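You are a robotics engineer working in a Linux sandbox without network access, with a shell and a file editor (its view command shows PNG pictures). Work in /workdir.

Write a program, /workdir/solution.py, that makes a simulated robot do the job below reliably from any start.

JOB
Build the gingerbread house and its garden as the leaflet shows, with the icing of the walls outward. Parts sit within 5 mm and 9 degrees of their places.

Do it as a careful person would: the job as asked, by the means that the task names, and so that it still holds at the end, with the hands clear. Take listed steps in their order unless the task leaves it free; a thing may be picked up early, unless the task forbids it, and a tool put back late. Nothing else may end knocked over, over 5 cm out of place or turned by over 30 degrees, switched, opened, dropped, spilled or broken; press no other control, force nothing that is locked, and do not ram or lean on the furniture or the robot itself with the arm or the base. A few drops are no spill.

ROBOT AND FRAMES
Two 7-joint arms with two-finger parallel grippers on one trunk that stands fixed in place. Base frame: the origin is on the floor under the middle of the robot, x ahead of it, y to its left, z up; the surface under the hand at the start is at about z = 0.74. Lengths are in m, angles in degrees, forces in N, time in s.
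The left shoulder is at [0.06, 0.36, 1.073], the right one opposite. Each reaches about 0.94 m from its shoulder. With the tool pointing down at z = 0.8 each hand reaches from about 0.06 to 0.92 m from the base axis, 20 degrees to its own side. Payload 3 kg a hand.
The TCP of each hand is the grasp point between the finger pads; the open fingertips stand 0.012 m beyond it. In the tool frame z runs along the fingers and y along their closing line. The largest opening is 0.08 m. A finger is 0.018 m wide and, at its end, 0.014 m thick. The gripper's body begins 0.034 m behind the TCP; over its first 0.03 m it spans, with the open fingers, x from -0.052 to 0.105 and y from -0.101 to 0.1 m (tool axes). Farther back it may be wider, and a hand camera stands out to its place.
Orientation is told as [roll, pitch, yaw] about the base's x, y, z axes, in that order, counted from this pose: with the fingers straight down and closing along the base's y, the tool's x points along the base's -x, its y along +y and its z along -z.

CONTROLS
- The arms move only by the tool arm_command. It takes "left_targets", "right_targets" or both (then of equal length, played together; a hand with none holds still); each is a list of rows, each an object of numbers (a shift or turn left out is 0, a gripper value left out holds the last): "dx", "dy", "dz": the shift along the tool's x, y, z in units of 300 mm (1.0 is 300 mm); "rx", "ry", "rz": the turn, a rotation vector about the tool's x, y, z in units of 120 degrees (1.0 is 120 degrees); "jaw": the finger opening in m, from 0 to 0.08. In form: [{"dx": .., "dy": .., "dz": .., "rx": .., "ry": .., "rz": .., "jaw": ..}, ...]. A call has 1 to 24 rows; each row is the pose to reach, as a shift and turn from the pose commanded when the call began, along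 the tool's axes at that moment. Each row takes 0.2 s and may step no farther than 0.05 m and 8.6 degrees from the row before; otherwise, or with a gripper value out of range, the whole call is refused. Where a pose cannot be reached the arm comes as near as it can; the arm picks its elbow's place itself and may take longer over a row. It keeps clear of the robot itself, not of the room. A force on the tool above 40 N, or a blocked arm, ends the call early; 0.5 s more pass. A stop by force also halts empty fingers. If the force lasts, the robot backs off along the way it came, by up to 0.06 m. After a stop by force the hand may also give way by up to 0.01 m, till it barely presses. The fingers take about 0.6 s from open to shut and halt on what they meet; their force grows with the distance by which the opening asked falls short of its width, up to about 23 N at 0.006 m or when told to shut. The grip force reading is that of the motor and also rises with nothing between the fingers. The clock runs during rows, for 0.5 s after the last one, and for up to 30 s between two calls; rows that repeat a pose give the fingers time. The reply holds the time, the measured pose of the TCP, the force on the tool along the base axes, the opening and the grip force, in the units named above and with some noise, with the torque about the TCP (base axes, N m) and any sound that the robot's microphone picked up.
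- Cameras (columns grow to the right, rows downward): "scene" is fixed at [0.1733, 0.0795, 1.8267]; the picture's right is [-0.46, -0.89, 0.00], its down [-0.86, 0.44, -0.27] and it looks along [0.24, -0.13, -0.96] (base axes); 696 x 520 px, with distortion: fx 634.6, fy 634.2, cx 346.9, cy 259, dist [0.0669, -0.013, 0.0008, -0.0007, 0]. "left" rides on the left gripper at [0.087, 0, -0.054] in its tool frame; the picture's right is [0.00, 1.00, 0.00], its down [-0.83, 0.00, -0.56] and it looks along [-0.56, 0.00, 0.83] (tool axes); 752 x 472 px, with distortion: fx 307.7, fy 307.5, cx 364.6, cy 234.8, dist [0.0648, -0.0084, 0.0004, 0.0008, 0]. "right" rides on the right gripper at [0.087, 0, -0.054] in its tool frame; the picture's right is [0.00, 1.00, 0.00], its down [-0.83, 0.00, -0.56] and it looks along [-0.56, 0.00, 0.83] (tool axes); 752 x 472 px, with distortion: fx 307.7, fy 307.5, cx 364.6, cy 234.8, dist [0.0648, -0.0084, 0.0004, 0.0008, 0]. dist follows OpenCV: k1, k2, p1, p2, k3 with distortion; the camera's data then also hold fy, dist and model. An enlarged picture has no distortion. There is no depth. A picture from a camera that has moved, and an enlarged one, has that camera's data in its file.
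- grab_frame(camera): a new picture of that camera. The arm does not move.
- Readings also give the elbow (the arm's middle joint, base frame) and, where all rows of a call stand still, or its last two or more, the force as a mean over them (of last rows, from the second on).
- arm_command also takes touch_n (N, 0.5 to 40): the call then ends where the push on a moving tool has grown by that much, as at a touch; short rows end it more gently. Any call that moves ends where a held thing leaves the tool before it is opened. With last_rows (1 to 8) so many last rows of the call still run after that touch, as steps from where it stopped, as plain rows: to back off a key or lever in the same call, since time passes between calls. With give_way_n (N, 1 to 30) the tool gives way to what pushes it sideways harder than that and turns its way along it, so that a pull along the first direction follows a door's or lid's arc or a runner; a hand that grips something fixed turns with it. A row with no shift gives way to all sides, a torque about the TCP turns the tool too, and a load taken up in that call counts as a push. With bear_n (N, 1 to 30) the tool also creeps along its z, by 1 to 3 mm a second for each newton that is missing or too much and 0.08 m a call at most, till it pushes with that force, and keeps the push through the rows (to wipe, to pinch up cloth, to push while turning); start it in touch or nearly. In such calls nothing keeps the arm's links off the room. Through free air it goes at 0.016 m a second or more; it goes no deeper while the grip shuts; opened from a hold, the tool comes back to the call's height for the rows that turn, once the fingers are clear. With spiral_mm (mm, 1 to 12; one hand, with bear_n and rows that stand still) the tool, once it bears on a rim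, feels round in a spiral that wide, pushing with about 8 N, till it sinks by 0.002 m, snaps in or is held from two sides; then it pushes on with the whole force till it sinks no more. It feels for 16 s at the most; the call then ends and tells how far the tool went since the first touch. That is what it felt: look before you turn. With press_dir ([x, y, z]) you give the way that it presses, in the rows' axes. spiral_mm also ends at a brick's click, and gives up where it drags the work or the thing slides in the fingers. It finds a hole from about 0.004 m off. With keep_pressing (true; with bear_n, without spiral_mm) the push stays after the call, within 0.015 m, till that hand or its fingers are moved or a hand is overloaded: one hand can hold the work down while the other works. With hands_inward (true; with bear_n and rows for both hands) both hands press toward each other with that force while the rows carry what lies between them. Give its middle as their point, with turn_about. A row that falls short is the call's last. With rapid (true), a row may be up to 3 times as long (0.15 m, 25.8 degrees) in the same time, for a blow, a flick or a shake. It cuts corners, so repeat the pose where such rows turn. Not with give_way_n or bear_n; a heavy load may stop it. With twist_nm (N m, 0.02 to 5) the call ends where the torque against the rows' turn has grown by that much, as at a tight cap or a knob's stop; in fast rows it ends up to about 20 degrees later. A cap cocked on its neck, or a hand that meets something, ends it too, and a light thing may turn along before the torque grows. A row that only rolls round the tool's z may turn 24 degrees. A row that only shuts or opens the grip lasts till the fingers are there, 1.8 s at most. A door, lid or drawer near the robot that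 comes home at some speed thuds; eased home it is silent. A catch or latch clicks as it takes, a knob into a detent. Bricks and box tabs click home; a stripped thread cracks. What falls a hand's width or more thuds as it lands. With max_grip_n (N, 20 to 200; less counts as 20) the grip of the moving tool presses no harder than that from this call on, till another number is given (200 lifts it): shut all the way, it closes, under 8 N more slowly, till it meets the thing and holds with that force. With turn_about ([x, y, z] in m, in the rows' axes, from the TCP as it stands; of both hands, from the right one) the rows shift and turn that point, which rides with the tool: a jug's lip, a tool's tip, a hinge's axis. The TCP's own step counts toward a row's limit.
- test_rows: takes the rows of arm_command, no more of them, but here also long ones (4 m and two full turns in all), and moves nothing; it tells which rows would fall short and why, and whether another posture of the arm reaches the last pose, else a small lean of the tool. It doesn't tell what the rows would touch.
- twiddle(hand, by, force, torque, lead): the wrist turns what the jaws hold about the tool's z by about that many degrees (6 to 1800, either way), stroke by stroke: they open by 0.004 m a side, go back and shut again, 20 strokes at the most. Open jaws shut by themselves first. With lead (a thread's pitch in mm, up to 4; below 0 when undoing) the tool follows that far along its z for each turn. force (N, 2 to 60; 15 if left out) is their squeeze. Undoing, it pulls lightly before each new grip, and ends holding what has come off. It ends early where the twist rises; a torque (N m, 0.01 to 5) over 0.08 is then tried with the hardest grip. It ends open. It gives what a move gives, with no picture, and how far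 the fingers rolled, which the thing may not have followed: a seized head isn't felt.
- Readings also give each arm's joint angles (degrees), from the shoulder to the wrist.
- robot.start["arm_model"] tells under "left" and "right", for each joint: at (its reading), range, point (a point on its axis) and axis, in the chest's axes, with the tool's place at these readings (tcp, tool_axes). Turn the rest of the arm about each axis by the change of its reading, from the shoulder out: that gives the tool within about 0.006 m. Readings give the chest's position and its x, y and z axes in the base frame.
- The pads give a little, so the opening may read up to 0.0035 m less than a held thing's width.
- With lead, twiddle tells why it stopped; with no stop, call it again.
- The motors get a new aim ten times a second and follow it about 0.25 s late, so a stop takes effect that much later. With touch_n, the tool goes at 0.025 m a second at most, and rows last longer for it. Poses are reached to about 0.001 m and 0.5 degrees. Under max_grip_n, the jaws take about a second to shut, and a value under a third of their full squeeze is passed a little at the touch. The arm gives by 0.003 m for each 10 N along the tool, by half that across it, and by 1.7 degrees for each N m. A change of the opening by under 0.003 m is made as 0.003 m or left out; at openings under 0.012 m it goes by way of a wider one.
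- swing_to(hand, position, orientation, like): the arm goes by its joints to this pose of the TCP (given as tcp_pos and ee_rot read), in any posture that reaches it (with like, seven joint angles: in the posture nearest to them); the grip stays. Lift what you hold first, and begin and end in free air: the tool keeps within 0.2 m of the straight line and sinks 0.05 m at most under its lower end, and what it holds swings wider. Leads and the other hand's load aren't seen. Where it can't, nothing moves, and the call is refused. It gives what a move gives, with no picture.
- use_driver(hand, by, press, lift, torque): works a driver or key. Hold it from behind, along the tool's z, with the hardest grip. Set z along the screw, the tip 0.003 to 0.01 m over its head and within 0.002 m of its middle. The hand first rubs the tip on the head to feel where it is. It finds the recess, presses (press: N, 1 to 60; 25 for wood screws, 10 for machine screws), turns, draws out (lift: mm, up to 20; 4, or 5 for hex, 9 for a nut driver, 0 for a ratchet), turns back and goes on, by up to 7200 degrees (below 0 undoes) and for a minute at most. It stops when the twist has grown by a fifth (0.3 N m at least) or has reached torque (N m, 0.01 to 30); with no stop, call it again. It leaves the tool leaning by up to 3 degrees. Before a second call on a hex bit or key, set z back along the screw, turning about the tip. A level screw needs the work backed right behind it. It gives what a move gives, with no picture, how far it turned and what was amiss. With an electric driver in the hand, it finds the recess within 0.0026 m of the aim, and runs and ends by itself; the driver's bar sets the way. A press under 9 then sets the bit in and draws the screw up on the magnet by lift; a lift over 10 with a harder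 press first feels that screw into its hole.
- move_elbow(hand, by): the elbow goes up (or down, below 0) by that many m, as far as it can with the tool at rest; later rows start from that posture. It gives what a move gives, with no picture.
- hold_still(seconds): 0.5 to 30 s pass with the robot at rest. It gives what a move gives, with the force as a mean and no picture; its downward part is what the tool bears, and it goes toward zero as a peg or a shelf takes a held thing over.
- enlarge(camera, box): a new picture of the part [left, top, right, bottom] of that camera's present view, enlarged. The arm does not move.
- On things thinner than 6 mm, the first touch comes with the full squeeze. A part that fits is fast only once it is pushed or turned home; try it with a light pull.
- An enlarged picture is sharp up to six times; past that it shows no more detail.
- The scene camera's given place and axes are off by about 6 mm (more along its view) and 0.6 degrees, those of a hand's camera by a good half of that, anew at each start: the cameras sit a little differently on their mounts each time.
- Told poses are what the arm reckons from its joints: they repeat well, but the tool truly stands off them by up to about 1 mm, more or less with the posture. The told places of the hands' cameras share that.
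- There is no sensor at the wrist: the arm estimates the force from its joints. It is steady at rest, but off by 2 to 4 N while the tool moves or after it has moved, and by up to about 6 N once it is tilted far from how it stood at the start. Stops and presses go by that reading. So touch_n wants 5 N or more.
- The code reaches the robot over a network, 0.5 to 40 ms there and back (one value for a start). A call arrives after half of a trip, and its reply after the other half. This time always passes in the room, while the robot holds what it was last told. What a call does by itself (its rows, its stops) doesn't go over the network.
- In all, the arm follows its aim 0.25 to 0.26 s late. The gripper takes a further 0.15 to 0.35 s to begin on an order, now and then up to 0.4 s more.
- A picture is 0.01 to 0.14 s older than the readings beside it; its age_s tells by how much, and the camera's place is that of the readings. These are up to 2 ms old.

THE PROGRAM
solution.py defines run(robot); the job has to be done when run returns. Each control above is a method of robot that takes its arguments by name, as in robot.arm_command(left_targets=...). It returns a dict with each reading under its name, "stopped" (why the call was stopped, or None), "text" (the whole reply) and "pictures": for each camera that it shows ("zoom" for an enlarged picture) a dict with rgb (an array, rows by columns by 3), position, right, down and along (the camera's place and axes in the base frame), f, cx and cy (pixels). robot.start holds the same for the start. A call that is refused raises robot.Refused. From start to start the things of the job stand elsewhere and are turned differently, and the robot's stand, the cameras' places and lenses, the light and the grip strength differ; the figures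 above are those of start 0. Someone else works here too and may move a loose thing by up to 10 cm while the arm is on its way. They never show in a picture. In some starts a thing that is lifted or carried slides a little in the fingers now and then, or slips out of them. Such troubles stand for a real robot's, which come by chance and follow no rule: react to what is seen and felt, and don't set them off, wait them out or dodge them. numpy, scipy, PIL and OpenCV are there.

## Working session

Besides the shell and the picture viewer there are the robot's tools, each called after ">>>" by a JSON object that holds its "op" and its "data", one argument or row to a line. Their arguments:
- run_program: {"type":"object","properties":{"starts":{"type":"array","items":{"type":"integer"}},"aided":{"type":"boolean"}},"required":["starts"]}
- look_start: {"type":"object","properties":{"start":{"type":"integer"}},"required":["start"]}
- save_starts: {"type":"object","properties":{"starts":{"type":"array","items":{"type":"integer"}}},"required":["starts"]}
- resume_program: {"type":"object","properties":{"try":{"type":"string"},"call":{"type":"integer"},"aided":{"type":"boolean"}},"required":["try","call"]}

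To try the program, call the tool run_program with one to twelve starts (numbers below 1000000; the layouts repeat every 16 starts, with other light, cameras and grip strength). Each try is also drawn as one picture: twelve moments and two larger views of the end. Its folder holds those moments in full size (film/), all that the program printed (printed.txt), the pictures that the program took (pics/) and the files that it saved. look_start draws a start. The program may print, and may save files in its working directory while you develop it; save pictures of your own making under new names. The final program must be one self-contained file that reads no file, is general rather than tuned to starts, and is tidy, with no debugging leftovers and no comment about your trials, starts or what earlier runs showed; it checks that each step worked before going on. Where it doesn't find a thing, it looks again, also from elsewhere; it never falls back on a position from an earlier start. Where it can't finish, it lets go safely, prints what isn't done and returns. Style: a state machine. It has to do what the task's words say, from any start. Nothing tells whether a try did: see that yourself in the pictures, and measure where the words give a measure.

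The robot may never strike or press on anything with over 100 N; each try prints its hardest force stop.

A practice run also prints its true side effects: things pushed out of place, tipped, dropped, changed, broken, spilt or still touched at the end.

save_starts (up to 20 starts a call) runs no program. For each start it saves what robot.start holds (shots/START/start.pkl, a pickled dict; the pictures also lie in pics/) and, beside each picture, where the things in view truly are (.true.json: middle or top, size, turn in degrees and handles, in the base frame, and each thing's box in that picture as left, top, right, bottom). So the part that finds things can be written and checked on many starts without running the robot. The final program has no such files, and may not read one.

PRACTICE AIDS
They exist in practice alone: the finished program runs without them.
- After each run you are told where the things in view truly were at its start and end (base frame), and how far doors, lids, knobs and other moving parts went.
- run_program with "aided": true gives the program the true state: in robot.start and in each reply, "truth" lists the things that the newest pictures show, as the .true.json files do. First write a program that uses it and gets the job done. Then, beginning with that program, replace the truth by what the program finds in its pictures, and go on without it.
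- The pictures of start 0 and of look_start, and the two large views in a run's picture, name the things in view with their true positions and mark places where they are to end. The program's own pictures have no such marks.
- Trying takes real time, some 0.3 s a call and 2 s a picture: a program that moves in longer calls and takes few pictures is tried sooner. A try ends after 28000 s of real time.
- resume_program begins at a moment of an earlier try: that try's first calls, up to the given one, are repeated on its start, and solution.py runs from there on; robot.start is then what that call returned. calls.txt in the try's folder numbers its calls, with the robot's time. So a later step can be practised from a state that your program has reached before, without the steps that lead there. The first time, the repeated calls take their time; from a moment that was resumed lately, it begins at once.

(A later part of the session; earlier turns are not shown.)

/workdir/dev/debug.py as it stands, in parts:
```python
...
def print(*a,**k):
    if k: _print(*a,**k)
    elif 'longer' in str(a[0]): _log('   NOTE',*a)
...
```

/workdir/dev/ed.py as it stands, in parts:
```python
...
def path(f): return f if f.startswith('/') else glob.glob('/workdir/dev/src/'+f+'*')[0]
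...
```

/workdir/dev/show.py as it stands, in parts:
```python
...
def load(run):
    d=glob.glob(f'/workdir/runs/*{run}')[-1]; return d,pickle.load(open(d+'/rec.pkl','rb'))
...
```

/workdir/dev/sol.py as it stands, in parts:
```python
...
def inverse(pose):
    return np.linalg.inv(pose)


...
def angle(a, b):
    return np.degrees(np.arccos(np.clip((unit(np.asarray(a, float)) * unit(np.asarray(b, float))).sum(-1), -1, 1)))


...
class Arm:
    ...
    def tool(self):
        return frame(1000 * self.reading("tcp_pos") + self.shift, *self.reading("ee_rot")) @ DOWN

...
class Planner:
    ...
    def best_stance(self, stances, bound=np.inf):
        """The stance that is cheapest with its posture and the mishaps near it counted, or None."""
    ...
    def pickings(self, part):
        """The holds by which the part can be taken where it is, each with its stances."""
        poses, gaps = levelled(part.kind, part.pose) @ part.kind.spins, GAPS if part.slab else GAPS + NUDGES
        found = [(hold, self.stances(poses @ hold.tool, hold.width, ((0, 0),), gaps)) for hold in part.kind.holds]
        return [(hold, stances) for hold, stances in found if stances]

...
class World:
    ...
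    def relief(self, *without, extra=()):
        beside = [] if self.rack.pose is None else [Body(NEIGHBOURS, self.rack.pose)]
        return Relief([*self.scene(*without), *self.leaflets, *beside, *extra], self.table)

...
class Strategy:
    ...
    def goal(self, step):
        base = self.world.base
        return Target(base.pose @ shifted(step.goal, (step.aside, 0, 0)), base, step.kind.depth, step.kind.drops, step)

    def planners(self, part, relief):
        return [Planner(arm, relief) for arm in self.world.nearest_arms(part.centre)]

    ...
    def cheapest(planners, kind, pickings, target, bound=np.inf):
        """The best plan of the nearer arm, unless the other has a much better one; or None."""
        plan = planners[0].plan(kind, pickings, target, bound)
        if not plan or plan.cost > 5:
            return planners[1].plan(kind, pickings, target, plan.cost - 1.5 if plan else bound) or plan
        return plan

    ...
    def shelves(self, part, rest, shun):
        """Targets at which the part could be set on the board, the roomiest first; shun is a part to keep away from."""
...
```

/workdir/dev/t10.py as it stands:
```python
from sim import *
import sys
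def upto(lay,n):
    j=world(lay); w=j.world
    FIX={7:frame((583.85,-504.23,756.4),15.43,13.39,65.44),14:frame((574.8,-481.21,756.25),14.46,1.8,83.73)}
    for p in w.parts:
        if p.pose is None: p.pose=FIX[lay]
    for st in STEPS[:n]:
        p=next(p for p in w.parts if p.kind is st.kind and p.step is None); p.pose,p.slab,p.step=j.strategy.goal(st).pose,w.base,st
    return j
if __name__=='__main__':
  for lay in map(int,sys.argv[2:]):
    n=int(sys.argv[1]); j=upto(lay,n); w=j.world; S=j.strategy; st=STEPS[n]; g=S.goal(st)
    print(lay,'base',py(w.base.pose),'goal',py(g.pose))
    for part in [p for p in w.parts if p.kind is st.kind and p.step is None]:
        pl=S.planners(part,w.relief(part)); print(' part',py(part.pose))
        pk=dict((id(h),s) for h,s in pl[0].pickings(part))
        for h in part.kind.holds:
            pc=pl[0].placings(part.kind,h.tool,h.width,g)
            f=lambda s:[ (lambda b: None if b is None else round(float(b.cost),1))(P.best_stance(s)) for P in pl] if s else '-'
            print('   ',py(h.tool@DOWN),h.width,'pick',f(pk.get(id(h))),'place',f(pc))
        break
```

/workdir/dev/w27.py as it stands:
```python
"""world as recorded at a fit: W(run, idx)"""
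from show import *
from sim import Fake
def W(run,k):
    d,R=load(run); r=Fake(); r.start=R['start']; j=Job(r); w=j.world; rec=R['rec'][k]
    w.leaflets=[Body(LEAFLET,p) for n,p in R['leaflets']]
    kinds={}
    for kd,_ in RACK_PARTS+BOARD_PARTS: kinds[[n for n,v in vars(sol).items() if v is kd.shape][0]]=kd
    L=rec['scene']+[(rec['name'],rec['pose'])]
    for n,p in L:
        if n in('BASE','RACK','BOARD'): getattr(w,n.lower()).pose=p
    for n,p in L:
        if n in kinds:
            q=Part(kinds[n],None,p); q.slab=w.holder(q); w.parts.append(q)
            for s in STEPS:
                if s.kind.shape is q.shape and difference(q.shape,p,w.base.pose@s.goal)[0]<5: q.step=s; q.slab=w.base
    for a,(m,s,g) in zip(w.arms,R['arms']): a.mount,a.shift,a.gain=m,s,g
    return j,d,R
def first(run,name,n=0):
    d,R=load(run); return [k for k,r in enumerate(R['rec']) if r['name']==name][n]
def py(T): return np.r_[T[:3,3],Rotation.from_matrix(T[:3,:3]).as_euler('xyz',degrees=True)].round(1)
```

View /workdir/pics/a.png

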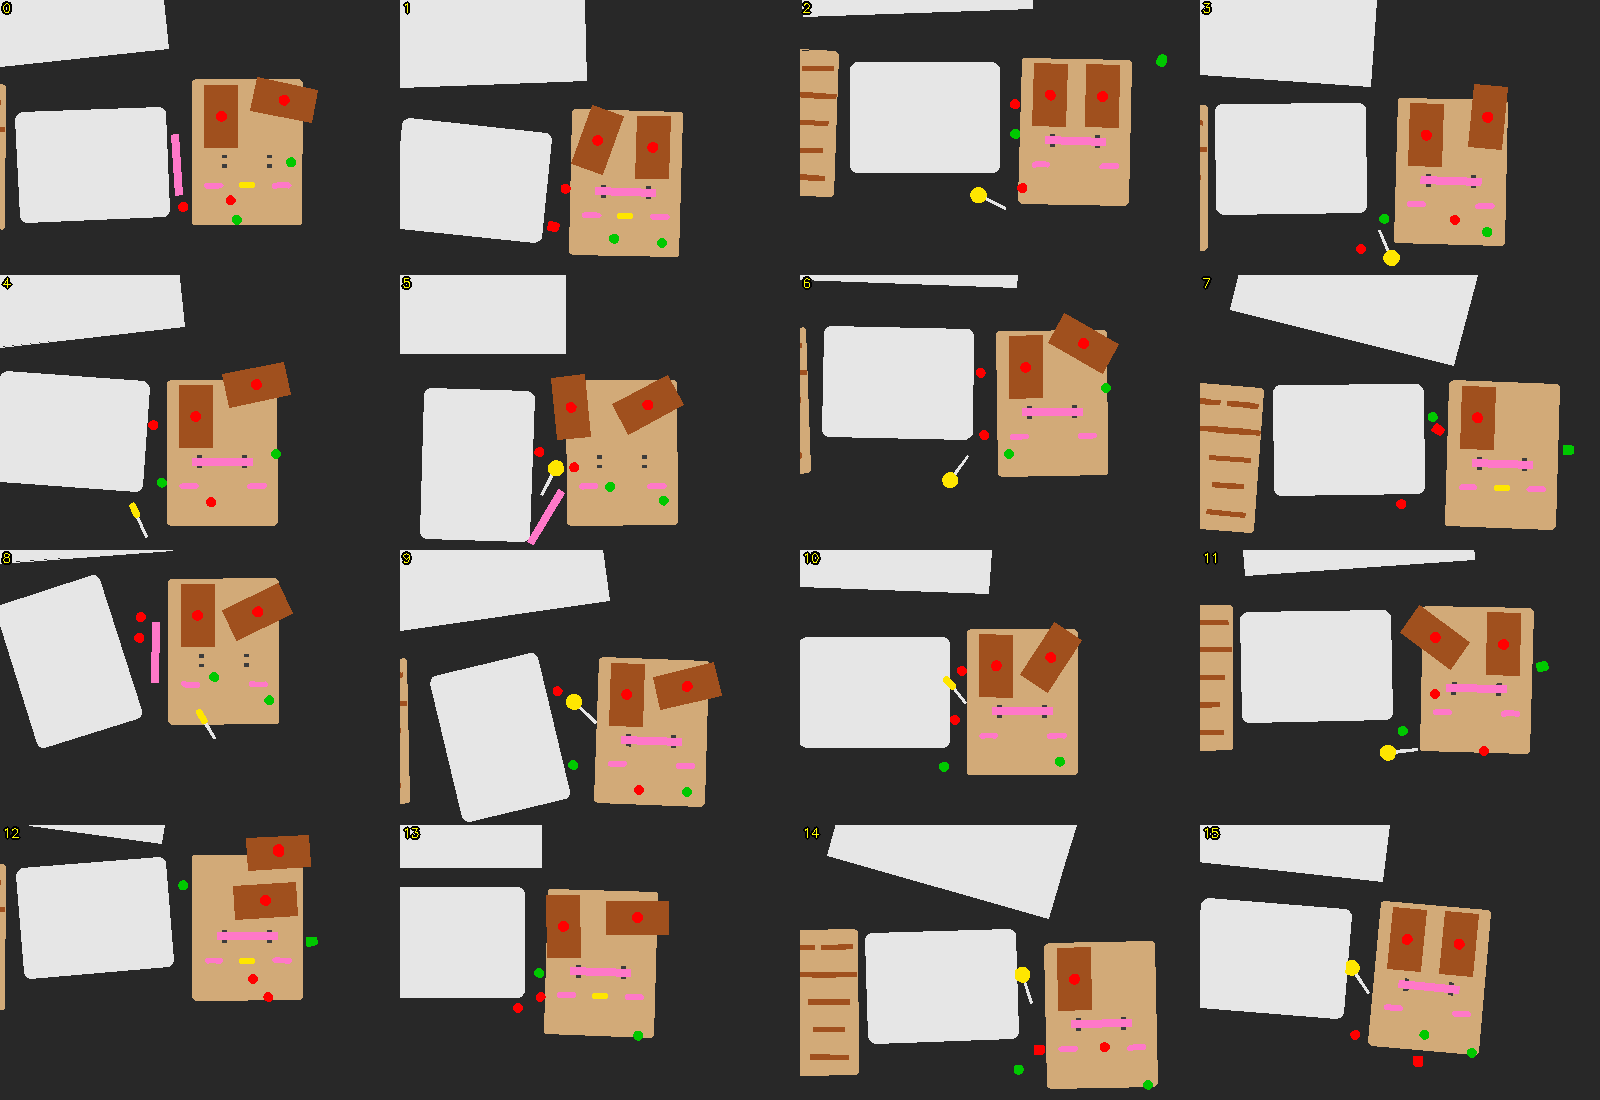

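```bash
cd /workdir; grep -n -A22 "^17 CHOOSE" runs/027_start72/log.txt | head -24 | cut -c1-200; echo; grep -n -B9 -A3 "base was not seen" runs/027_start72/log.txt | head -44 | cut -c1-200
```

```text
938:17 CHOOSE call 833 clock 1339
939-17 STUDY call 833 clock 1339
940-   #586 refine RED_GUMDROP v[836, 839] q=0.85/0.84 s22 d=[-1.3 -1.5 -1.9 -1.3  0.  -0.1]
941-      at [ 591.6   30.9  770.6 -179.5   88.2   19.9] rivals [(0.79, 174), (0.71, 175)]
942-17 PLAN call 839 clock 1345
943-17 DRAG call 839 clock 1345
944-   SETBACK no grip would do
945-17 RECOVER call 839 clock 1345
946:17 CHOOSE call 842 clock 1351
947-17 STUDY call 842 clock 1351
948-   #587 refine RED_GUMDROP v[845, 848] q=0.89/0.85 s23 d=[-0.  -0.1 -0.   0.1 -0.  -0. ]
949-      at [ 591.6   31.   770.7 -179.2   88.2   20.2] rivals [(0.81, 174), (0.78, 175)]
950-17 PLAN call 848 clock 1356
951-17 DRAG call 848 clock 1356
952-   SETBACK no grip would do
953-17 RECOVER call 848 clock 1356
954:17 CHOOSE call 851 clock 1362
955-17 STUDY call 851 clock 1362
956-   #588 refine RED_GUMDROP v[854, 857] q=0.92/0.92 s21 d=[ 0.3 -1.5  1.3  0.6  0.   0. ]
957-      at [ 589.8   32.   770.4 -180.    88.2   18.8] rivals [(0.85, 174), (0.85, 174)]
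958-17 PLAN call 857 clock 1368
959-17 DRAG call 857 clock 1368
960-   SETBACK no grip would do
961-17 RECOVER call 857 clock 1368

818-   #508 follow BASE v[706] q=0.28/0.28 s10 d=[-2.1 -2.8 -1.  -0.  -0.   0.2]
819-   #509 overlook BASE v[711, 713] q=0.46/0.55 s410 d=[ 2.2 -1.3  0.  -0.  -0.  -0.5] T [ 0.5  1.5 -0. ] 0
820-   #510 overlook RACK v[711, 713] q=0.91/0.74 s226 d=[ 0.8  0.2  0.   0.   0.  -0.1]
821-   #511 overlook BOARD v[711, 713] q=0.78/0.69 s183 d=[ 2.7 -0.   0.5  0.   0.   0.2]
822-   #512 follow BASE v[717, 720, 724] q=0.97/1.00 s479 d=[ 0.7  0.7  0.5 -0.   0.  -0.1] T [ 0.   0.6 -0.5] 0
823-   #513 fit_part FENCE v[717, 720, 724] q=0.92/0.92 s252 d=[-0.3 -0.8  0.2 -1.1 -0.3  0.5] T [-0.6 -0.1  0.3] 0
824-   #514 fit_part FENCE v[717, 720, 724] q=0.91/0.94 s237 d=[-0.6 -0.7  0.3  2.5 -0.8  1. ] T [ 1.3 -0.8  0.5] 0
825-   #515 refine GREEN_GUMDROP v[717, 720, 724] q=0.97/0.00 s52 d=[ 0.3 -2.2 -0.  -0.  -0.   0.5]
826-      at [ 547.3 -250.4  758.1   -0.    -0.    20.6] rivals [(0.91, 180), (0.88, 92)]
827:   SETBACK the base was not seen in its place
828-   cpu 3.6
829-15 RECOVER call 724 clock 1160
830-15 CARRY call 724 clock 1160
--
841-   #523 follow BASE v[734] q=0.30/0.30 s21 d=[ 1.  -1.6 -0.9 -0.   0.   1.8]
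842-   #524 overlook BASE v[739, 741] q=0.48/0.57 s427 d=[-1.2  0.3  0.2 -0.  -0.  -0.7] T [ 0.2  1.  -0.2] 0
843-   #525 overlook RACK v[739, 741] q=0.90/0.72 s223 d=[ 0.3  0.7  0.2 -0.  -0.  -0.1]
844-   #526 overlook BOARD v[739, 741] q=0.78/0.68 s183 d=[ 2.2 -0.2  0.5  0.   0.   0.2]
845-   #527 follow BASE v[745, 748, 752] q=0.97/1.00 s446 d=[ 0.2  0.6  0.2 -0.   0.  -0. ] T [ 0.2  0.4 -0.4] 0
846-   #528 fit_part FENCE v[745, 748, 752] q=0.93/0.93 s249 d=[-0.4 -0.3  0.1 -0.1  0.  -0.1] T [-0.3 -0.4  0.2] 0
847-   #529 fit_part FENCE v[745, 748, 752] q=0.90/0.94 s236 d=[-0.3  0.1  0.2  1.2 -0.3  0.1] T [ 1.3 -1.1  0.3] 0
848-   #530 refine GREEN_GUMDROP v[745, 748, 752] q=0.98/0.00 s53 d=[ 0.   0.5  0.   0.  -0.   0.1]
849-      at [ 547.2 -250.   758.1   -0.    -0.    20.7] rivals [(0.96, 180), (0.88, 92)]
850:   SETBACK the base was not seen in its place
851-   cpu 3.1
852-15 RECOVER call 752 clock 1210
853-15 CARRY call 752 clock 1210
--
877-   #549 has_turned GREEN_GUMDROP v[770] q=0.77/0.77 s22 d=[-0.1  0.   0.  -0.1  0.2 -0. ]
878-   #550 rival GREEN_GUMDROP v[770] q=0.72/0.72 s21 d=[  4.6   0.2   0.1   0.1 -11.2   0. ]
879-   #551 rival GREEN_GUMDROP v[770] q=0.77/0.77 s22 d=[-6.3 -0.   2.  -0.2 16.3 -0. ]
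880-   #552 rival GREEN_GUMDROP v[770] q=0.77/0.77 s22 d=[-10.9  -0.    5.2  -0.2  28.9  -0.1]
881-15 ALIGN call 772 clock 1244
882-   #553 follow BASE v[774] q=0.39/0.39 s18 d=[ -3.2 -23.8  -0.8   0.    0.    0.4]
883-   #554 overlook BASE v[779, 781] q=0.47/0.55 s415 d=[ 2.4 -1.  -0.  -0.  -0.  -0. ] T [0.4 1.2 0. ] 0
884-   #555 overlook RACK v[779, 781] q=0.92/0.76 s228 d=[ 0.4  0.4  0.1 -0.   0.  -0.2]
885-   #556 overlook BOARD v[779, 781] q=0.77/0.69 s179 d=[ 2.5 -0.2  0.4  0.   0.   0.2]
886:   SETBACK the base was not seen in its place
887-15 RECOVER call 781 clock 1257
888-15 CARRY call 781 clock 1257
889-   cost 3.3 gap 7 drop 2 height 18 tool [613.4  -4.1 775.7   0.2 -44.7 108.1]
```

```bash
cd /workdir; for s in 64 72 75 69 71; do echo == $s; grep -n -B7 "does not sit" runs/027_start$s/log.txt | grep -v anchor | grep -v "follow" | cut -c1-170 | tail -9; done
```

```text
== 64
549-   #328 judge LOLLIPOP v[547, 544, 535] q=0.21/0.02 s21 d=[ 1.3  2.3 -0.5 -2.5  1.4 -2.1]
550-   #329 judge LOLLIPOP v[547, 544, 535] q=0.80/0.66 s74 d=[ 2.4  4.9  0.1 -7.7  3.1  0.6]
551:   SETBACK the part does not sit in its place
--
614-   #374 judge LOLLIPOP v[596, 594] q=0.09/0.02 s6 d=[ 1.5  0.7 -0.6 -0.8  1.6 -2.1]
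615-   #375 judge LOLLIPOP v[596, 594] q=0.93/0.86 s62 d=[ 3.1  5.5 -0.4 -6.3  4.   0.6]
618-   #378 judge LOLLIPOP v[604, 601, 594] q=0.15/0.04 s15 d=[ 3.3  1.3 -1.4 -1.6  3.7  1.2]
619-   #379 judge LOLLIPOP v[604, 601, 594] q=0.88/0.90 s85 d=[ 3.4  5.5 -0.7 -5.9  4.4  0.4]
620:   SETBACK the part does not sit in its place
== 72
530-   #320 judge LOLLIPOP v[466, 464] q=0.05/0.02 s3 d=[-0.7  3.1 -0.1 -3.4 -0.8  1.9]
531-   #321 judge LOLLIPOP v[466, 464] q=0.65/0.67 s38 d=[-4.   5.2 -0.1 -6.8 -5.1 -0.6]
534-   #324 judge LOLLIPOP v[475, 471, 464] q=0.28/0.00 s35 d=[-0.7  1.5  1.  -2.3 -0.6 -0.7]
535-   #325 judge LOLLIPOP v[475, 471, 464] q=0.72/0.67 s73 d=[-3.9  5.2 -0.  -6.6 -4.6  0.1]
536:   SETBACK the part does not sit in its place
== 75
671-   #395 judge LOLLIPOP v[664, 660, 653] q=0.21/0.35 s18 d=[-1.7 -1.5 -0.3  2.  -1.8  3. ]
672-   #396 judge LOLLIPOP v[664, 660, 653] q=0.57/0.45 s54 d=[-10.6  -1.1  -2.1   2.8 -13.6  -3.1]
673:   SETBACK the part does not sit in its place
--
721-   #426 judge LOLLIPOP v[717, 715] q=0.49/0.35 s32 d=[-3.5  3.6 -0.4 -3.7 -4.  -5.9]
722-   #427 judge LOLLIPOP v[717, 715] q=0.77/0.82 s48 d=[ -9.7   4.5  -0.9  -5.  -12.6  -3.6]
725-   #430 judge LOLLIPOP v[726, 722, 715] q=0.27/0.08 s26 d=[-3.7  1.5  0.2 -1.4 -4.  -2.5]
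726-   #431 judge LOLLIPOP v[726, 722, 715] q=0.72/0.73 s66 d=[ -9.6   4.9  -1.3  -4.5 -12.5  -6. ]
727:   SETBACK the part does not sit in its place
== 69
654-   #360 judge CANE v[613, 611] q=0.69/0.66 s100 d=[ 0.8  0.   0.3  0.2  2.5 -0.9] T [-0.1  1.2  1.1] 3
655-   #361 judge CANE v[613, 611] q=0.94/0.87 s126 d=[ 0.5 -0.1  0.9 -0.4  3.4 -5.8] T [-0.1  0.3  0.7] 3
658-   #364 judge CANE v[625, 622, 611] q=0.77/0.77 s173 d=[ 0.7 -0.1  0.8 -0.3  3.  -5.6] T [-0.1  0.2  0.7] 3
659-   #365 judge CANE v[625, 622, 611] q=0.83/0.87 s187 d=[ 0.6 -0.1  0.9 -0.5  3.4 -5.9] T [-0.1  0.3  0.7] 3
660:   SETBACK the part does not sit in its place
== 71
705-   #452 judge RED_GUMDROP v[639, 637] q=0.70/0.70 s8 d=[ 1.5  0.3  0.4 -0.   0.1  0. ]
706-   #453 judge RED_GUMDROP v[639, 637] q=0.78/0.78 s16 d=[-1.1  0.5  5.6 -0.   9.3 -0.2]
709-   #456 judge RED_GUMDROP v[648, 645, 637] q=0.77/0.58 s49 d=[0.9 0.  0.6 0.2 0.2 0. ]
710-   #457 judge RED_GUMDROP v[648, 645, 637] q=0.90/0.90 s57 d=[  2.6   1.2   0.1   3.4 -15.7   0.9]
711:   SETBACK the part does not sit in its place
```

```bash
cd /workdir/dev; python show.py 027_start64 329 027_start72 325 027_start71 457 027_start72 586 027_start69 365; cp ../pics/a.png ../pics/b.png;  python show.py 027_start72 f508 f553
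```

```text
(no output)
```

View /workdir/pics/b.png

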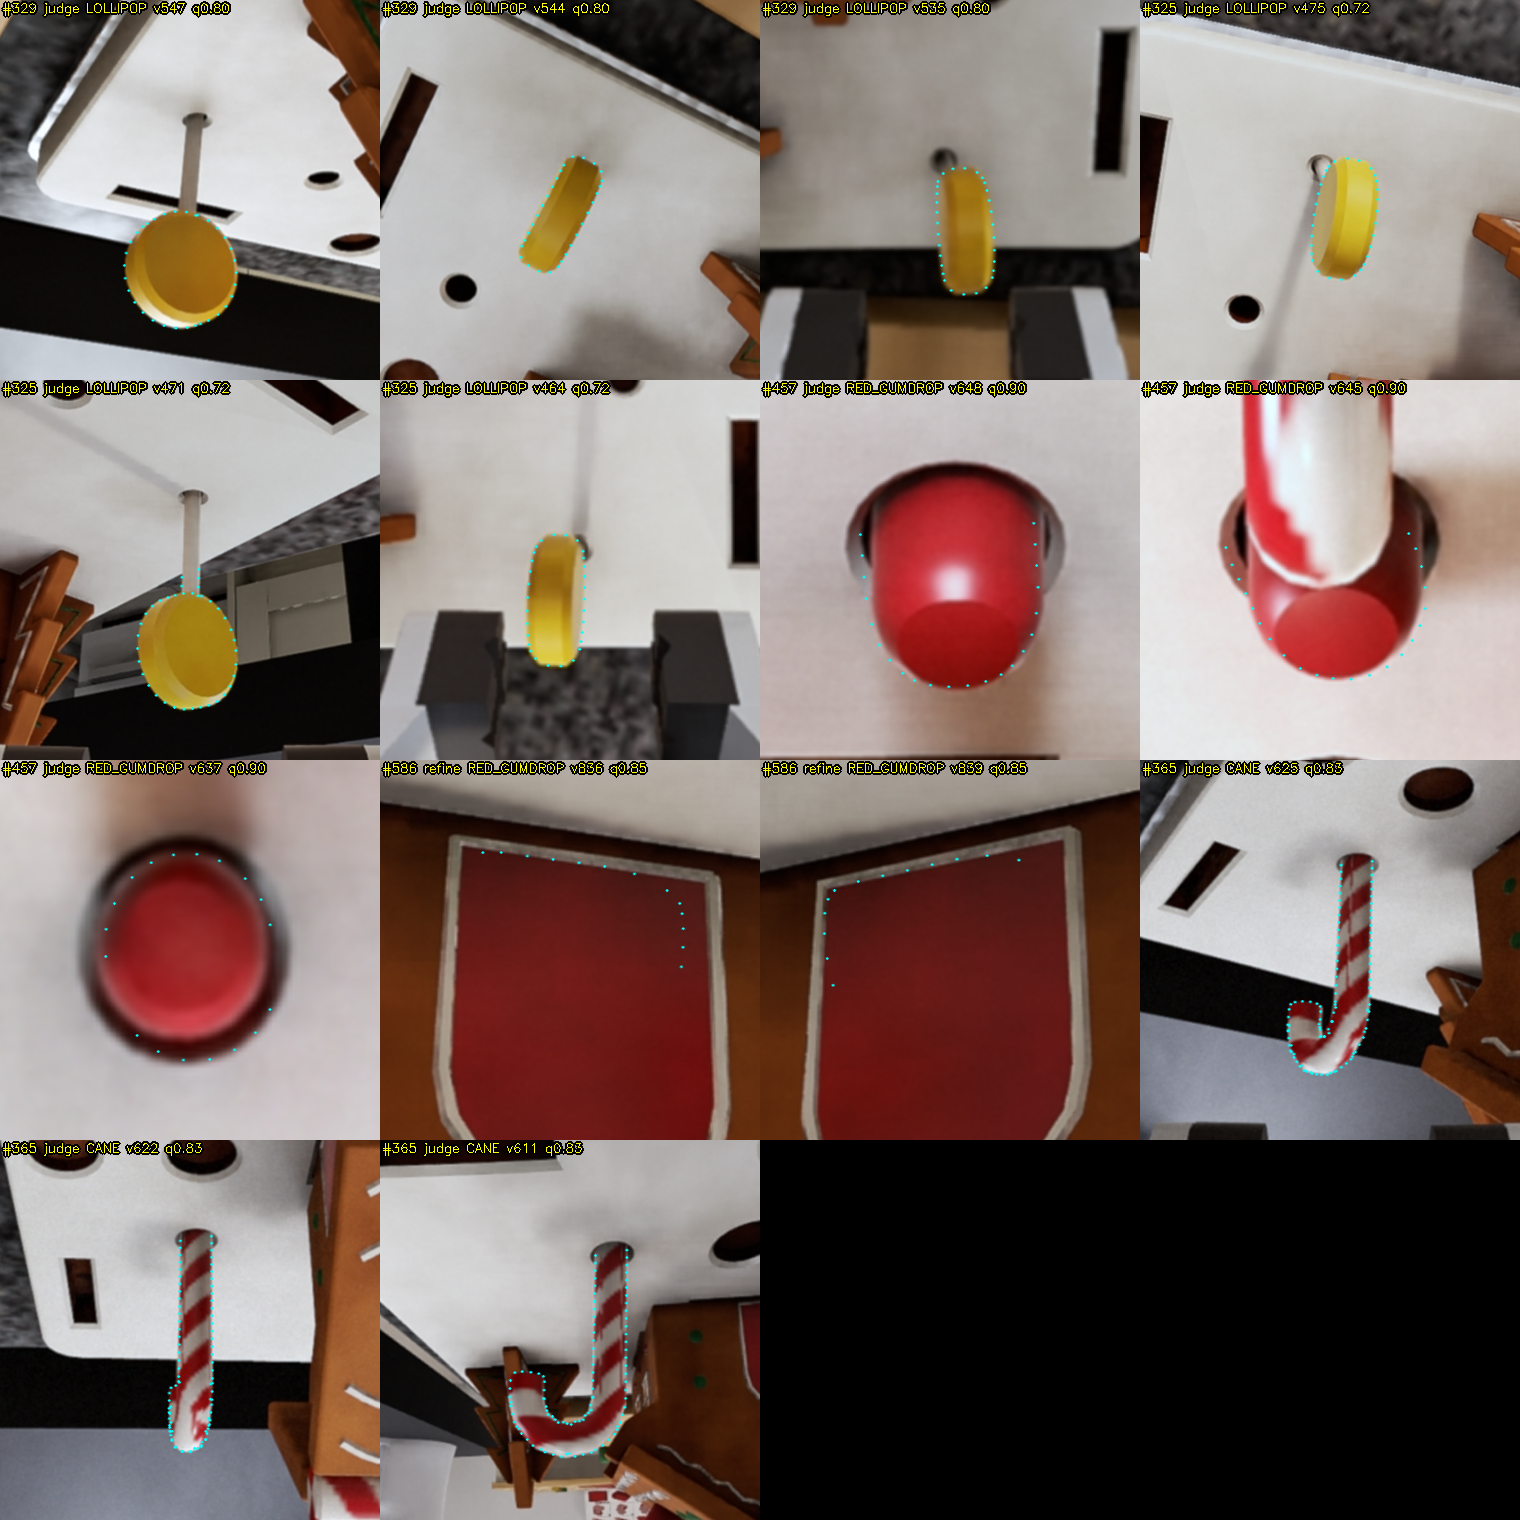

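View /workdir/pics/a.png

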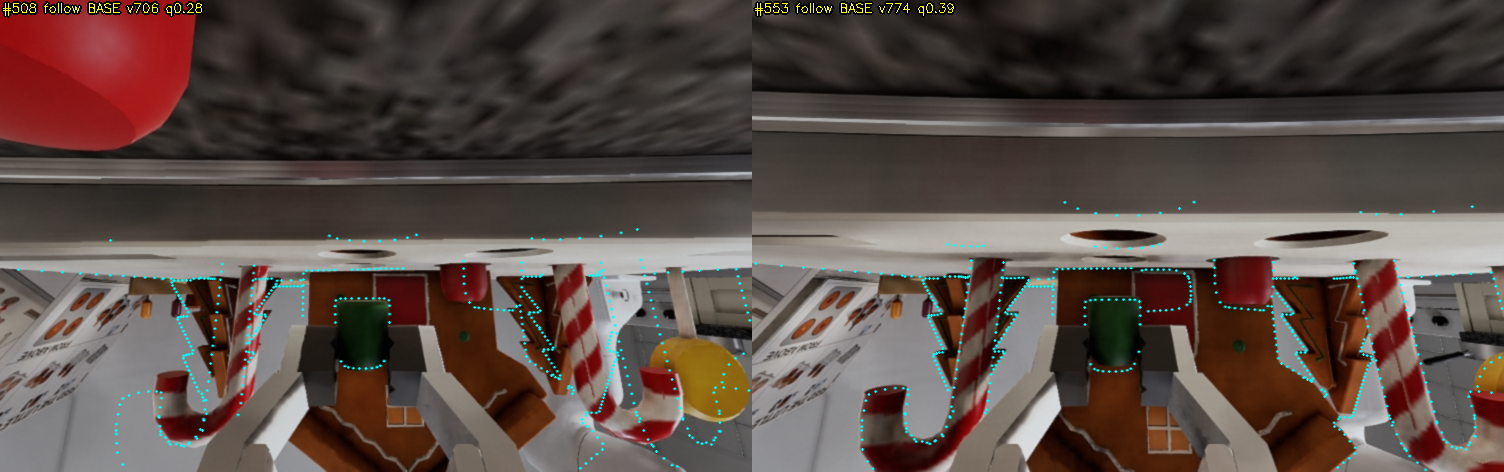

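```bash
cd /workdir/dev; cat > t23.py <<'E'
from w27 import *
for d in sorted(glob.glob('/workdir/runs/02[0-7]_start*')):
    if not os.path.exists(d+'/rec.pkl'): continue
    R=pickle.load(open(d+'/rec.pkl','rb')); L=R['rec']; out=[]; last=None
    for k,r in enumerate(L):
        if r['name']=='LOLLIPOP' and r['who']=='judge' and r['q']>.6 and len(r['views'])>1:
            b=[p for n,p in r['scene'] if n=='BASE'][0]; P=inverse(b)@r['pose']; z=P[:3,2]
            m=P[:3,3]-z*P[2,3]/z[2]
            out.append(f"#{k} s{r['step']} q{r['q']:.2f} head{(P[:3,3]-(-116,-38,0)).round(1)} lean {angle(z,UP):.1f}")
    if out: print(d[-11:],*out[-3:],sep=' | ')
E
python t23.py; python show.py 027_start64 329 | head; grep -n "fit_part LOLLIPOP" ../runs/027_start6[45]/log.txt ../runs/027_start7[1]/log.txt | cut -c1-150 | head
```

```text
024_start50 | #338 s11 q0.83 head[ 5.8  3.4 43.6] lean 6.5 | #430 s11 q0.76 head[ 3.6  5.8 43.5] lean 6.5
024_start51 | #351 s11 q0.63 head[-4.1 -6.1 43.7] lean 1.9 | #385 s11 q0.90 head[ 6.8  1.1 43.7] lean 1.3 | #419 s11 q0.68 head[ 4.3 -6.8 43.9] lean 6.8
024_start52 | #834 s-1 q0.81 head[-0.9  0.2 45. ] lean 0.9 | #879 s-1 q0.77 head[-0.8  0.2 44.7] lean 0.5 | #880 s-1 q0.76 head[-0.8  0.1 44.8] lean 1.7
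024_start54 | #546 s11 q0.75 head[ 4.3 -4.5 44.7] lean 10.8 | #616 s-1 q0.93 head[ 0.2  0.2 44.7] lean 0.3 | #617 s-1 q0.94 head[ 0.2  0.2 44.7] lean 2.3
024_start56 | #554 s11 q0.79 head[-2.2 -5.9 44.5] lean 6.0 | #590 s-1 q0.69 head[-1.8 -5.1 44.7] lean 6.2 | #591 s-1 q0.67 head[-1.7 -5.1 44.9] lean 6.9
027_start64 | #379 s11 q0.88 head[ 3.4  5.5 43.8] lean 7.4 | #656 s-1 q0.85 head[ 3.7  4.9 44.3] lean 6.8 | #657 s-1 q0.86 head[ 3.8  4.9 44.4] lean 7.3
027_start65 | #311 s11 q0.90 head[ 1.5 -2.3 43.8] lean 2.1 | #578 s-1 q0.98 head[ 2.  -2.9 44.6] lean 3.1 | #579 s-1 q0.98 head[ 2.  -2.9 44.8] lean 3.2
027_start66 | #390 s11 q0.78 head[-0.8 -0.1 44.2] lean 1.2 | #683 s-1 q0.62 head[-0.1 -0.5 45.1] lean 0.4 | #684 s-1 q0.61 head[-0.1 -0.4 45.3] lean 0.3
027_start67 | #341 s11 q0.96 head[-0.1 -0.3 44.3] lean 0.4 | #607 s-1 q0.88 head[ 0.9  0.2 45.2] lean 1.1 | #608 s-1 q0.88 head[ 1.   0.3 45.3] lean 1.3
027_start71 | #323 s11 q0.98 head[ 2.3 -3.  44. ] lean 4.0 | #610 s-1 q0.85 head[ 5.1 -3.8 44.5] lean 6.8 | #611 s-1 q0.82 head[ 5.5 -4.  44.5] lean 7.8
027_start72 | #325 s11 q0.72 head[-3.9  5.2 44.5] lean 8.1 | #370 s11 q0.91 head[-0.8  0.3 44.7] lean 1.0 | #371 s11 q0.91 head[-0.9  0.3 44.7] lean 1.2
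027_start75 | #392 s11 q0.72 head[ 8.7  1.8 42.7] lean 11.0 | #427 s11 q0.77 head[ 9.7 -4.5 43.6] lean 13.5 | #431 s11 q0.72 head[ 9.6 -4.9 43.2] lean 13.3
../runs/027_start64/log.txt:39:   #37 fit_part LOLLIPOP v[53, 57, 60] q=0.84/0.75 s111 d=[ 0.5 -0.3 -0.8 -1.6 -1.4  0.5]
../runs/027_start64/log.txt:242:   #157 fit_part LOLLIPOP v[235, 239, 243] q=0.84/0.76 s113 d=[-0.5 -0.6 -0.6  1.1  0.4  0.1]
../runs/027_start64/log.txt:486:   #280 fit_part LOLLIPOP v[488, 492] q=0.91/0.82 s77 d=[ 0.   0.2 -0.1  0.5  1.  -0.7]
../runs/027_start64/log.txt:556:   #330 fit_part LOLLIPOP v[550, 554] q=0.69/0.64 s43 d=[ 0.1 -0.5  0.1 -3.4 -0.8 -2.1]
../runs/027_start64/log.txt:624:   #380 fit_part LOLLIPOP v[607, 611] q=0.94/0.91 s59 d=[-0.7  0.7  0.3  0.  -0.7 -0.2]
../runs/027_start65/log.txt:39:   #37 fit_part LOLLIPOP v[53, 57, 60] q=0.83/0.80 s113 d=[-0.   0.2 -1.4 -0.  -0.3  0.7]
../runs/027_start65/log.txt:251:   #158 fit_part LOLLIPOP v[239, 243] q=0.91/1.00 s75 d=[-0.3 -0.5 -0.8 -0.1  0.3 -0.7]
../runs/027_start71/log.txt:39:   #37 fit_part LOLLIPOP v[53, 57, 60] q=0.80/0.64 s105 d=[ 0.3 -0.3 -0.8 -0.4 -0.2  0. ]
../runs/027_start71/log.txt:279:   #179 fit_part LOLLIPOP v[263, 267] q=0.96/1.00 s83 d=[-0.5 -0.1 -0.5  0.5  0.3 -0.1]
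```

```bash
cd /workdir; for s in 66 67; do echo == $s; awk '/^18 CHOOSE/{f=1} /^-1 INSPECT/{f=0} f' runs/027_start$s/log.txt | grep -v -e anchor -e rival -e "follow" | cut -c1-190 | head -48; done
```

```text
== 66
18 CHOOSE call 862 clock 1417
18 PLAN call 862 clock 1417
   fence left cost 3.0 w 8 hold [ 0.  0. 22.  0. 30.  0.] gap 7 tool [444.5 169.5 778.9   2.7  30.2 -90.8]
18 PICK call 862 clock 1417
   #550 approach FENCE v[866] q=0.78/0.78 s115 d=[ 0.8 -0.6  0.1 -0.1  0.   0.5] T [-0.3  0.3  0.9] 0
   opening 7.4 squeeze 17 width 8
18 CARRY call 870 clock 1432
   SETBACK the right hand was held up
18 RECOVER call 871 clock 1435
18 CARRY call 871 clock 1435
   cost 4.0 gap 7 drop 1.5 height 26 tool [ 475.1 -168.5  781.3   -0.    30.   -90. ]
18 ALIGN call 877 clock 1452
   #553 has_turned FENCE v[879] q=0.87/0.87 s96 d=[ 0.5  0.  -0.1  0.5 -0.3 -0.2] T [ 0.8 -1.2  0.7] 0
18 SEAT call 879 clock 1453
   STOP 881 arm_command row 7 (left hand): the force on the tool changed by as much as was asked; the commanded pose now lies on the row's line, as far along as the tool got [array([ 2.2, -0
   STOP 882 arm_command row 7 (left hand): the force on the tool changed by as much as was asked; the commanded pose now lies on the row's line, as far along as the tool got [array([ 2.5, -0
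   SETBACK the part was held up 12 mm over its place
18 RECOVER call 882 clock 1458
18 CARRY call 883 clock 1460
   cost 3.8 gap 4 drop 1.5 height 26 tool [ 473.5 -166.7  781.3   -0.    30.   -90. ]
18 ALIGN call 884 clock 1461
   #560 has_turned FENCE v[886] q=0.75/0.75 s77 d=[ 0.6 -0.3 -0.1 -0.1 -0.3 -0.3] T [ 0.8 -1.6  0.5] 0
18 MEASURE call 886 clock 1462
   #569 measure FENCE v[899, 895, 889] q=0.83/0.93 s177 d=[ 0.8  0.4  0.3  0.8 -0.5  0.5] T [-1.3  0.7  0.8] 0
   #570 measure FENCE v[899, 895, 889] q=0.84/0.95 s179 d=[ 0.8  0.3  6.7  0.8 -0.4  0.5] T [-1.2  0.8  1.3] 0
   #571 measure FENCE v[899, 895, 889] q=0.55/0.88 s116 d=[-4.7 -1.6  0.9 -3.3  4.9  1.4] T [-0.1  1.8 -1.7] 0
   #572 measure FENCE v[899, 895, 889] q=0.83/0.93 s177 d=[-5.6  0.4  1.   0.9 16.4  0.4] T [-1.3  0.7  0.8] 0
   #573 measure FENCE v[899, 895, 889] q=0.83/0.94 s177 d=[  7.1   0.3   1.5   0.6 -17.4   0.6] T [-1.2  0.8  0.8] 0
   #574 measure FENCE v[899, 895, 889] q=0.41/0.66 s96 d=[ 1.3 -1.8 -2.4 -3.  -4.8 -1.7] T [ 0.2 -6.3 -0.7] 0
   cpu 3.6
   held [ 0.8  0.4  0.3  0.8 -0.5  0.5]
18 ALIGN call 899 clock 1485
   #577 has_turned FENCE v[901] q=0.94/0.94 s96 d=[-0.  -0.  -0.2  0.2 -0.1 -0.3] T [ 0.9 -1.3  0.7] 0
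18 ALIGN call 903 clock 1490
   #584 has_turned FENCE v[905] q=0.84/0.84 s86 d=[-0.1  0.  -0.1  0.1 -0.1 -0.4] T [-0.5 -0.2  0.7] 1
18 SEAT call 905 clock 1491
   STOP 907 arm_command row 9 (left hand): the force on the tool changed by as much as was asked; the commanded pose now lies on the row's line, as far along as the tool got [array([1.2, 1.1
   STOP 908 arm_command row 6 (left hand): the force on the tool changed by as much as was asked; the commanded pose now lies on the row's line, as far along as the tool got [array([1.1, 0.9
   SETBACK the part was held up 9 mm over its place
18 RECOVER call 908 clock 1496
18 CARRY call 909 clock 1498
   cost 3.9 gap 7 drop 1.5 height 26 tool [ 475.1 -167.3  781.1   -0.9   30.5  -91.1]
18 ALIGN call 910 clock 1500
   #591 has_turned FENCE v[912] q=0.86/0.86 s88 d=[-0.1  0.2  0.1  0.3 -0.  -0.3] T [-0.2 -0.6  0.3] 1
18 MEASURE call 912 clock 1501
   #600 measure FENCE v[924, 920, 915] q=0.89/0.92 s207 d=[ 0.  -0.4 -0.5 -0.2  0.6 -0.7] T [ 0.7 -0.8  1.2] 1
   #601 measure FENCE v[924, 920, 915] q=0.91/0.95 s209 d=[ 0.1 -0.4  6.  -0.2  0.5 -0.6] T [ 0.6 -0.8  1.7] 1
   #602 measure FENCE v[924, 920, 915] q=0.47/0.71 s98 d=[ 3.  -0.8 -0.3 -0.9  2.9 -0.2]
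== 67
18 CHOOSE call 762 clock 1316
18 PLAN call 762 clock 1316
   fence left cost 2.9 w 8 hold [ 0.  0. 22.  0. 30.  0.] gap 7 tool [335.5 222.6 781.9   0.7  31.3 -90.4]
18 PICK call 762 clock 1316
   #497 approach FENCE v[767] q=0.99/0.99 s155 d=[-0.  -0.4 -0.2  0.4 -0.   0.8] T [-0.2 -0.9 -1.8] 0
   opening 7.1 squeeze 22 width 8
18 CARRY call 771 clock 1333
   cost 1.1 gap 4 drop 1.5 height 26 tool [ 394.1 -100.9  782.7   -0.    30.   -89.4]
18 ALIGN call 774 clock 1341
   #500 has_turned FENCE v[776] q=0.96/0.96 s80 d=[ 0.5  0.  -0.5  0.  -0.5  0.1] T [-0.1 -0.1 -2.2] 2
18 SEAT call 776 clock 1342
   STOP 778 arm_command row 9 (left hand): the force on the tool changed by as much as was asked; the commanded pose now lies on the row's line, as far along as the tool got [array([0.4, 1.5
   STOP 779 arm_command row 5 (left hand): the force on the tool changed by as much as was asked; the commanded pose now lies on the row's line, as far along as the tool got [array([0.6, 1.2
   SETBACK the part was held up 9 mm over its place
18 RECOVER call 779 clock 1348
18 CARRY call 780 clock 1349
   cost 1.0 gap 4 drop 1.5 height 26 tool [ 394.1 -100.9  782.7   -0.    30.   -89.4]
18 ALIGN call 781 clock 1350
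   #507 has_turned FENCE v[783] q=0.96/0.96 s80 d=[ 0.5  0.  -0.5 -0.  -0.5  0. ] T [-0.1 -1.  -2.4] 1
18 MEASURE call 783 clock 1351
   #516 measure FENCE v[795, 790, 786] q=0.89/0.99 s182 d=[ 0.9  0.4 -2.3  0.5 -1.8  0.4] T [-0.  -0.3 -0.7] 2
   #517 measure FENCE v[795, 790, 786] q=0.90/1.00 s184 d=[ 1.   0.4  4.3  0.6 -1.8  0.4] T [-0.  -0.2 -0.2] 2
   #518 measure FENCE v[795, 790, 786] q=0.52/0.83 s119 d=[-5.2 -0.8 -0.6 -1.8  2.4  0.6] T [ 0.7  0.8 -4.1] 2
   #519 measure FENCE v[795, 790, 786] q=0.89/0.99 s182 d=[-6.2  0.4 -1.5  0.6 15.2  0.3] T [-0.  -0.3 -0.7] 2
   #520 measure FENCE v[795, 790, 786] q=0.89/0.99 s182 d=[  8.    0.4  -1.    0.5 -18.7   0.4] T [ 0.  -0.3 -0.6] 2
   #521 measure FENCE v[795, 790, 786] q=0.40/0.62 s88 d=[-0.   0.6 -1.1  1.5 -7.1  0.9]
   cpu 3.8
   held [ 0.9  0.4 -2.3  0.5 -1.8  0.4]
18 ALIGN call 795 clock 1377
   #524 has_turned FENCE v[797] q=0.98/0.98 s81 d=[ 0.  -0.  -0.4 -0.  -0.2 -0.2] T [-0.9 -0.3 -0.3] 2
18 ALIGN call 799 clock 1381
   #531 has_turned FENCE v[801] q=0.99/0.99 s79 d=[ 0.  -0.  -0.5  0.  -0.2 -0.2] T [-0.7 -0.4  0.7] 1
18 SEAT call 801 clock 1382
   #539 has_turned FENCE v[807, 805] q=0.89/0.92 s93 d=[-0.1 -0.1  0.5 -0.2 -0.5 -0.4] T [-0.9 -0.6  0.7] 0
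18 RELEASE call 807 clock 1389
18 VERIFY call 810 clock 1394
   #547 judge FENCE v[814, 812] q=0.92/0.94 s228 d=[ 0.3 -0.2  0.1 -0.7 -0.6 -0.1] T [-0.   0.  -0.9] 0
   #548 judge FENCE v[814, 812] q=0.93/0.98 s231 d=[ 0.4 -0.4  0.1 -1.1 -0.6 -0.2] T [ 0.1  0.1 -0.8] 0
   placed [0.2 0.9] short -0.0
19 CHOOSE call 814 clock 1396
19 PLAN call 814 clock 1396
   fence right cost 5.2 w 8 hold [   0.    0.   32.    0.    0. -180.] gap 7 tool [335.5 328.3 791.6  -1.2  -0.4  89.7]
19 PICK call 814 clock 1396
   #549 approach FENCE v[823] q=0.95/0.95 s139 d=[ 0.3 -1.4 -0.2 -0.4 -0.1  0.4] T [ 0.5 -0.2 -1.4] 0
   opening 6.5 squeeze 22 width 8
19 CARRY call 827 clock 1420
   cost 2.8 gap 4 drop 8 height 26 tool [392.2  95.1 792.7   0.    0.   90.6]
19 ALIGN call 830 clock 1428
```

```bash
cd /workdir; awk '/^14 CHOOSE/{f=1} /^15 CHOOSE/{f=0} f' runs/027_start65/log.txt | grep -e " at " -e SETBACK -e cpu -e NOTE -e "gumdrop" -e refine| cut -c1-170 | head -34; cat dev/t12.py | head -30
```

```text
   #390 refine RED_GUMDROP v[579, 583] q=0.62/0.29 s27 d=[   1.4   -1.6   19.6  -16.4 -179.1    0. ]
      at [ 425.  -151.9  760.4 -180.    -0.1  164.2] rivals [(0.51, 174), (0.42, 180)]
   cpu 5.9
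   red gumdrop left cost 4.9 w 17.5 hold [  4.   0.   2. 180.   0. 180.] gap 7 tool [ 425.1 -147.9  758.4   -0.1   -0.   -90.8]
   NOTE detour(red gumdrop)
   #396 refine RED_GUMDROP v[610, 614] q=0.94/0.96 s66 d=[ -17.1    0.9   -5.3  -59.1   -0.3 -169.9]
      at [ 471.6 -274.6  767.7  179.6   88.4  177.8] rivals [(0.74, 88), (0.71, 177)]
   cpu 10.5
   red gumdrop right cost 3.2 w 17.5 hold [  7.5   0.    9.  180.  -90.    0. ] gap 7 tool [ 480.8 -274.9  774.9   -0.     1.6   -1.9]
   NOTE detour(red gumdrop)
   #403 refine RED_GUMDROP v[635, 639] q=0.87/0.97 s57 d=[  -1.2    0.1   -0.1   -0.1   -0.2 -180. ]
      at [ 494.2 -284.5  767.6  179.7   88.2  -92.1] rivals [(0.56, 176), (0.52, 176)]
   SETBACK no grip would bring the part to its place
   cpu 7.5
   #404 refine RED_GUMDROP v[646, 650] q=0.87/1.00 s57 d=[-0.1 -0.  -0.4 -0.2  0.   0. ]
      at [ 494.2 -284.9  767.7  179.4   88.2  -92.2] rivals [(0.57, 176), (0.52, 175)]
   SETBACK no grip would bring the part to its place
   cpu 10.9
   #405 refine RED_GUMDROP v[657, 661] q=0.86/0.97 s57 d=[ 0.   0.1  0.3 -0.3  0.  -0. ]
      at [ 494.1 -284.7  767.7  179.6   88.2  -91.7] rivals [(0.56, 176), (0.53, 176)]
   SETBACK no grip would bring the part to its place
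   cpu 8.9
   #406 refine RED_GUMDROP v[668, 672] q=0.84/0.95 s55 d=[ 0.  -0.   0.1  0.1 -0.   0. ]
      at [ 494.1 -284.6  767.7  179.6   88.2  -91.8] rivals [(0.56, 176), (0.54, 175)]
   SETBACK no grip would bring the part to its place
   cpu 10.8
   #407 refine RED_GUMDROP v[679, 683] q=0.85/0.98 s56 d=[-0.5 -0.6 -0.3 -1.1  0.2  0. ]
      at [ 494.7 -284.9  768.2  177.8   88.   -92.5] rivals [(0.56, 175), (0.55, 176)]
   cpu 25.7
   red gumdrop right cost 8.9 w 17.5 hold [  7.5   0.   12.   -0.  -42.  180. ] gap 7 tool [ 494.8 -272.6  775.3    0.    50.    89.7]
   NOTE detour(red gumdrop)
   #413 refine RED_GUMDROP v[705, 709] q=0.90/0.80 s52 d=[ 4.4  1.1 -6.5  6.6 23.4 30.7]
      at [ 445.2 -271.9  759.1    0.    -0.    29.5] rivals [(0.86, 180), (0.71, 92)]
   cpu 3.3
from t10 import *
import warnings; warnings.filterwarnings('ignore')
lay=int(sys.argv[1].split('stuck')[1].split('_')[0])
R,parts,loads,stance=pickle.load(open(sys.argv[1],'rb')); j=world(lay); w=j.world; w.rig.readings=R
for p,(pose,_) in zip(w.parts,parts): p.pose=pose
for a,(i,h) in zip(w.arms,loads): a.load=w.parts[i] if i is not False else None; a.held=h
for a in w.arms: print(a.name,py(a.tool@DOWN),a.joints,a.load and a.load.kind.name)
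a=next(a for a in w.arms if a.load); P=w.planner(a); pts=P.hand_points()
def show(q):
    tool=a.chain.forward(q[None])[0][0]; print('slack',P.slack(q[None],True),a.chain.low,a.chain.high)
    for lift in P.LIFTS:
        q2=a.chain.follow(q,raised(tool,lift)) if lift else q
        if q2 is None: print(lift,'none',a.chain.solve(raised(tool,lift),q[None],False)); break
        q=q2; print(lift,q,P.relief.clearance(moved(raised(tool,lift),pts),24),P.slack(q[None],True))
show(a.joints); print('stance',py(stance[1]@DOWN)); show(stance[4])
```

```bash
cd /workdir/dev; cat > t24.py <<'E'
from w27 import *
import time
j,d,R=W('027_start65',404); w=j.world; p=w.parts[-1]; S=j.strategy; goal=S.goal(STEPS[14]); print(py(p.pose),p.slab,py(w.board.pose))
pl=S.planners(p,w.relief(p)); pk=pl[0].pickings(p)
for h,s in pk: print(h.width,round(h.cost,1),py(h.tool@DOWN),round(s[0].cost,1),py(s[0].tool@DOWN)[3:],[round(float(b.cost),1) if (b:=x.best_stance(s)) else None for x in pl])
for rest in [p.kind.rests[0],*p.kind.slants]:
    st=list(S.shelves(p,rest,None)); print(len(st),[round(float(q.cost),1) if (q:=S.cheapest(pl,p.kind,pk,t)) else None for t in st])
E
python t24.py 2>&1 | cut -c1-250 | tail -40
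```

```text
<sys>:0: UserWarning: Gimbal lock detected. Setting third angle to zero since it is not possible to uniquely determine all angles.
[ 494.2 -284.9  767.7  179.4   88.2  -92.2] None [ 434.4 -272.7  759.8   -0.    -0.   -91.7]
17.5 0.3 [ 7.5  0.   9.  -0.  90.   0. ] 1.3 [  0.   -1.8 -91.6] [2.4, 2.0]
17.5 0.3 [  7.5   0.    9.  180.  -90.    0. ] 1.3 [ 0.   1.8 88.4] [1.7, 3.7]
17.5 0.3 [ 7.5  0.  12.  -0.  90.   0. ] 1.4 [  0.   -1.8 -91.6] [2.5, 2.1]
17.5 0.3 [  7.5   0.   12.  180.  -90.    0. ] 1.4 [ 0.   1.8 88.4] [1.8, 3.8]
17.5 0.6 [ 7.5  0.  15.  -0.  90.   0. ] 1.5 [  0.   -1.8 -91.6] [2.6, 2.1]
17.5 0.6 [  7.5   0.   15.  180.  -90.    0. ] 1.5 [ 0.   1.8 88.4] [1.9, 3.8]
20 1.0 [ 0. -6. 10. 90.  0. -0.] 9.2 [-1.8 -0.  -1.6] [9.6, 10.1]
20 1.0 [  0.  -6.  10. -90.   0. 180.] 9.2 [  1.8   0.  178.4] [9.9, 10.1]
20 1.0 [ 4. -6. 10. 90.  0. -0.] 9.2 [-1.8 -0.  -1.6] [9.7, 10.1]
20 1.0 [  4.  -6.  10. -90.   0. 180.] 9.2 [  1.8   0.  178.4] [9.9, 10.1]
2 [None, None]
16 [None, None, None, None, None, None, None, None, None, None, None, None, None, None, None, None]
16 [4.3, 3.6, 3.3, 3.3, 3.7, 3.7, 3.9, 4.0, 3.6, 3.1, 3.0, 2.9, 3.0, 3.1, 3.3, 3.6]
16 [4.5, 4.0, 3.9, 3.9, 4.0, 4.7, 6.1, 5.3, 4.2, 3.9, 3.9, 3.9, 4.0, 4.4, 5.8, 4.8]
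```

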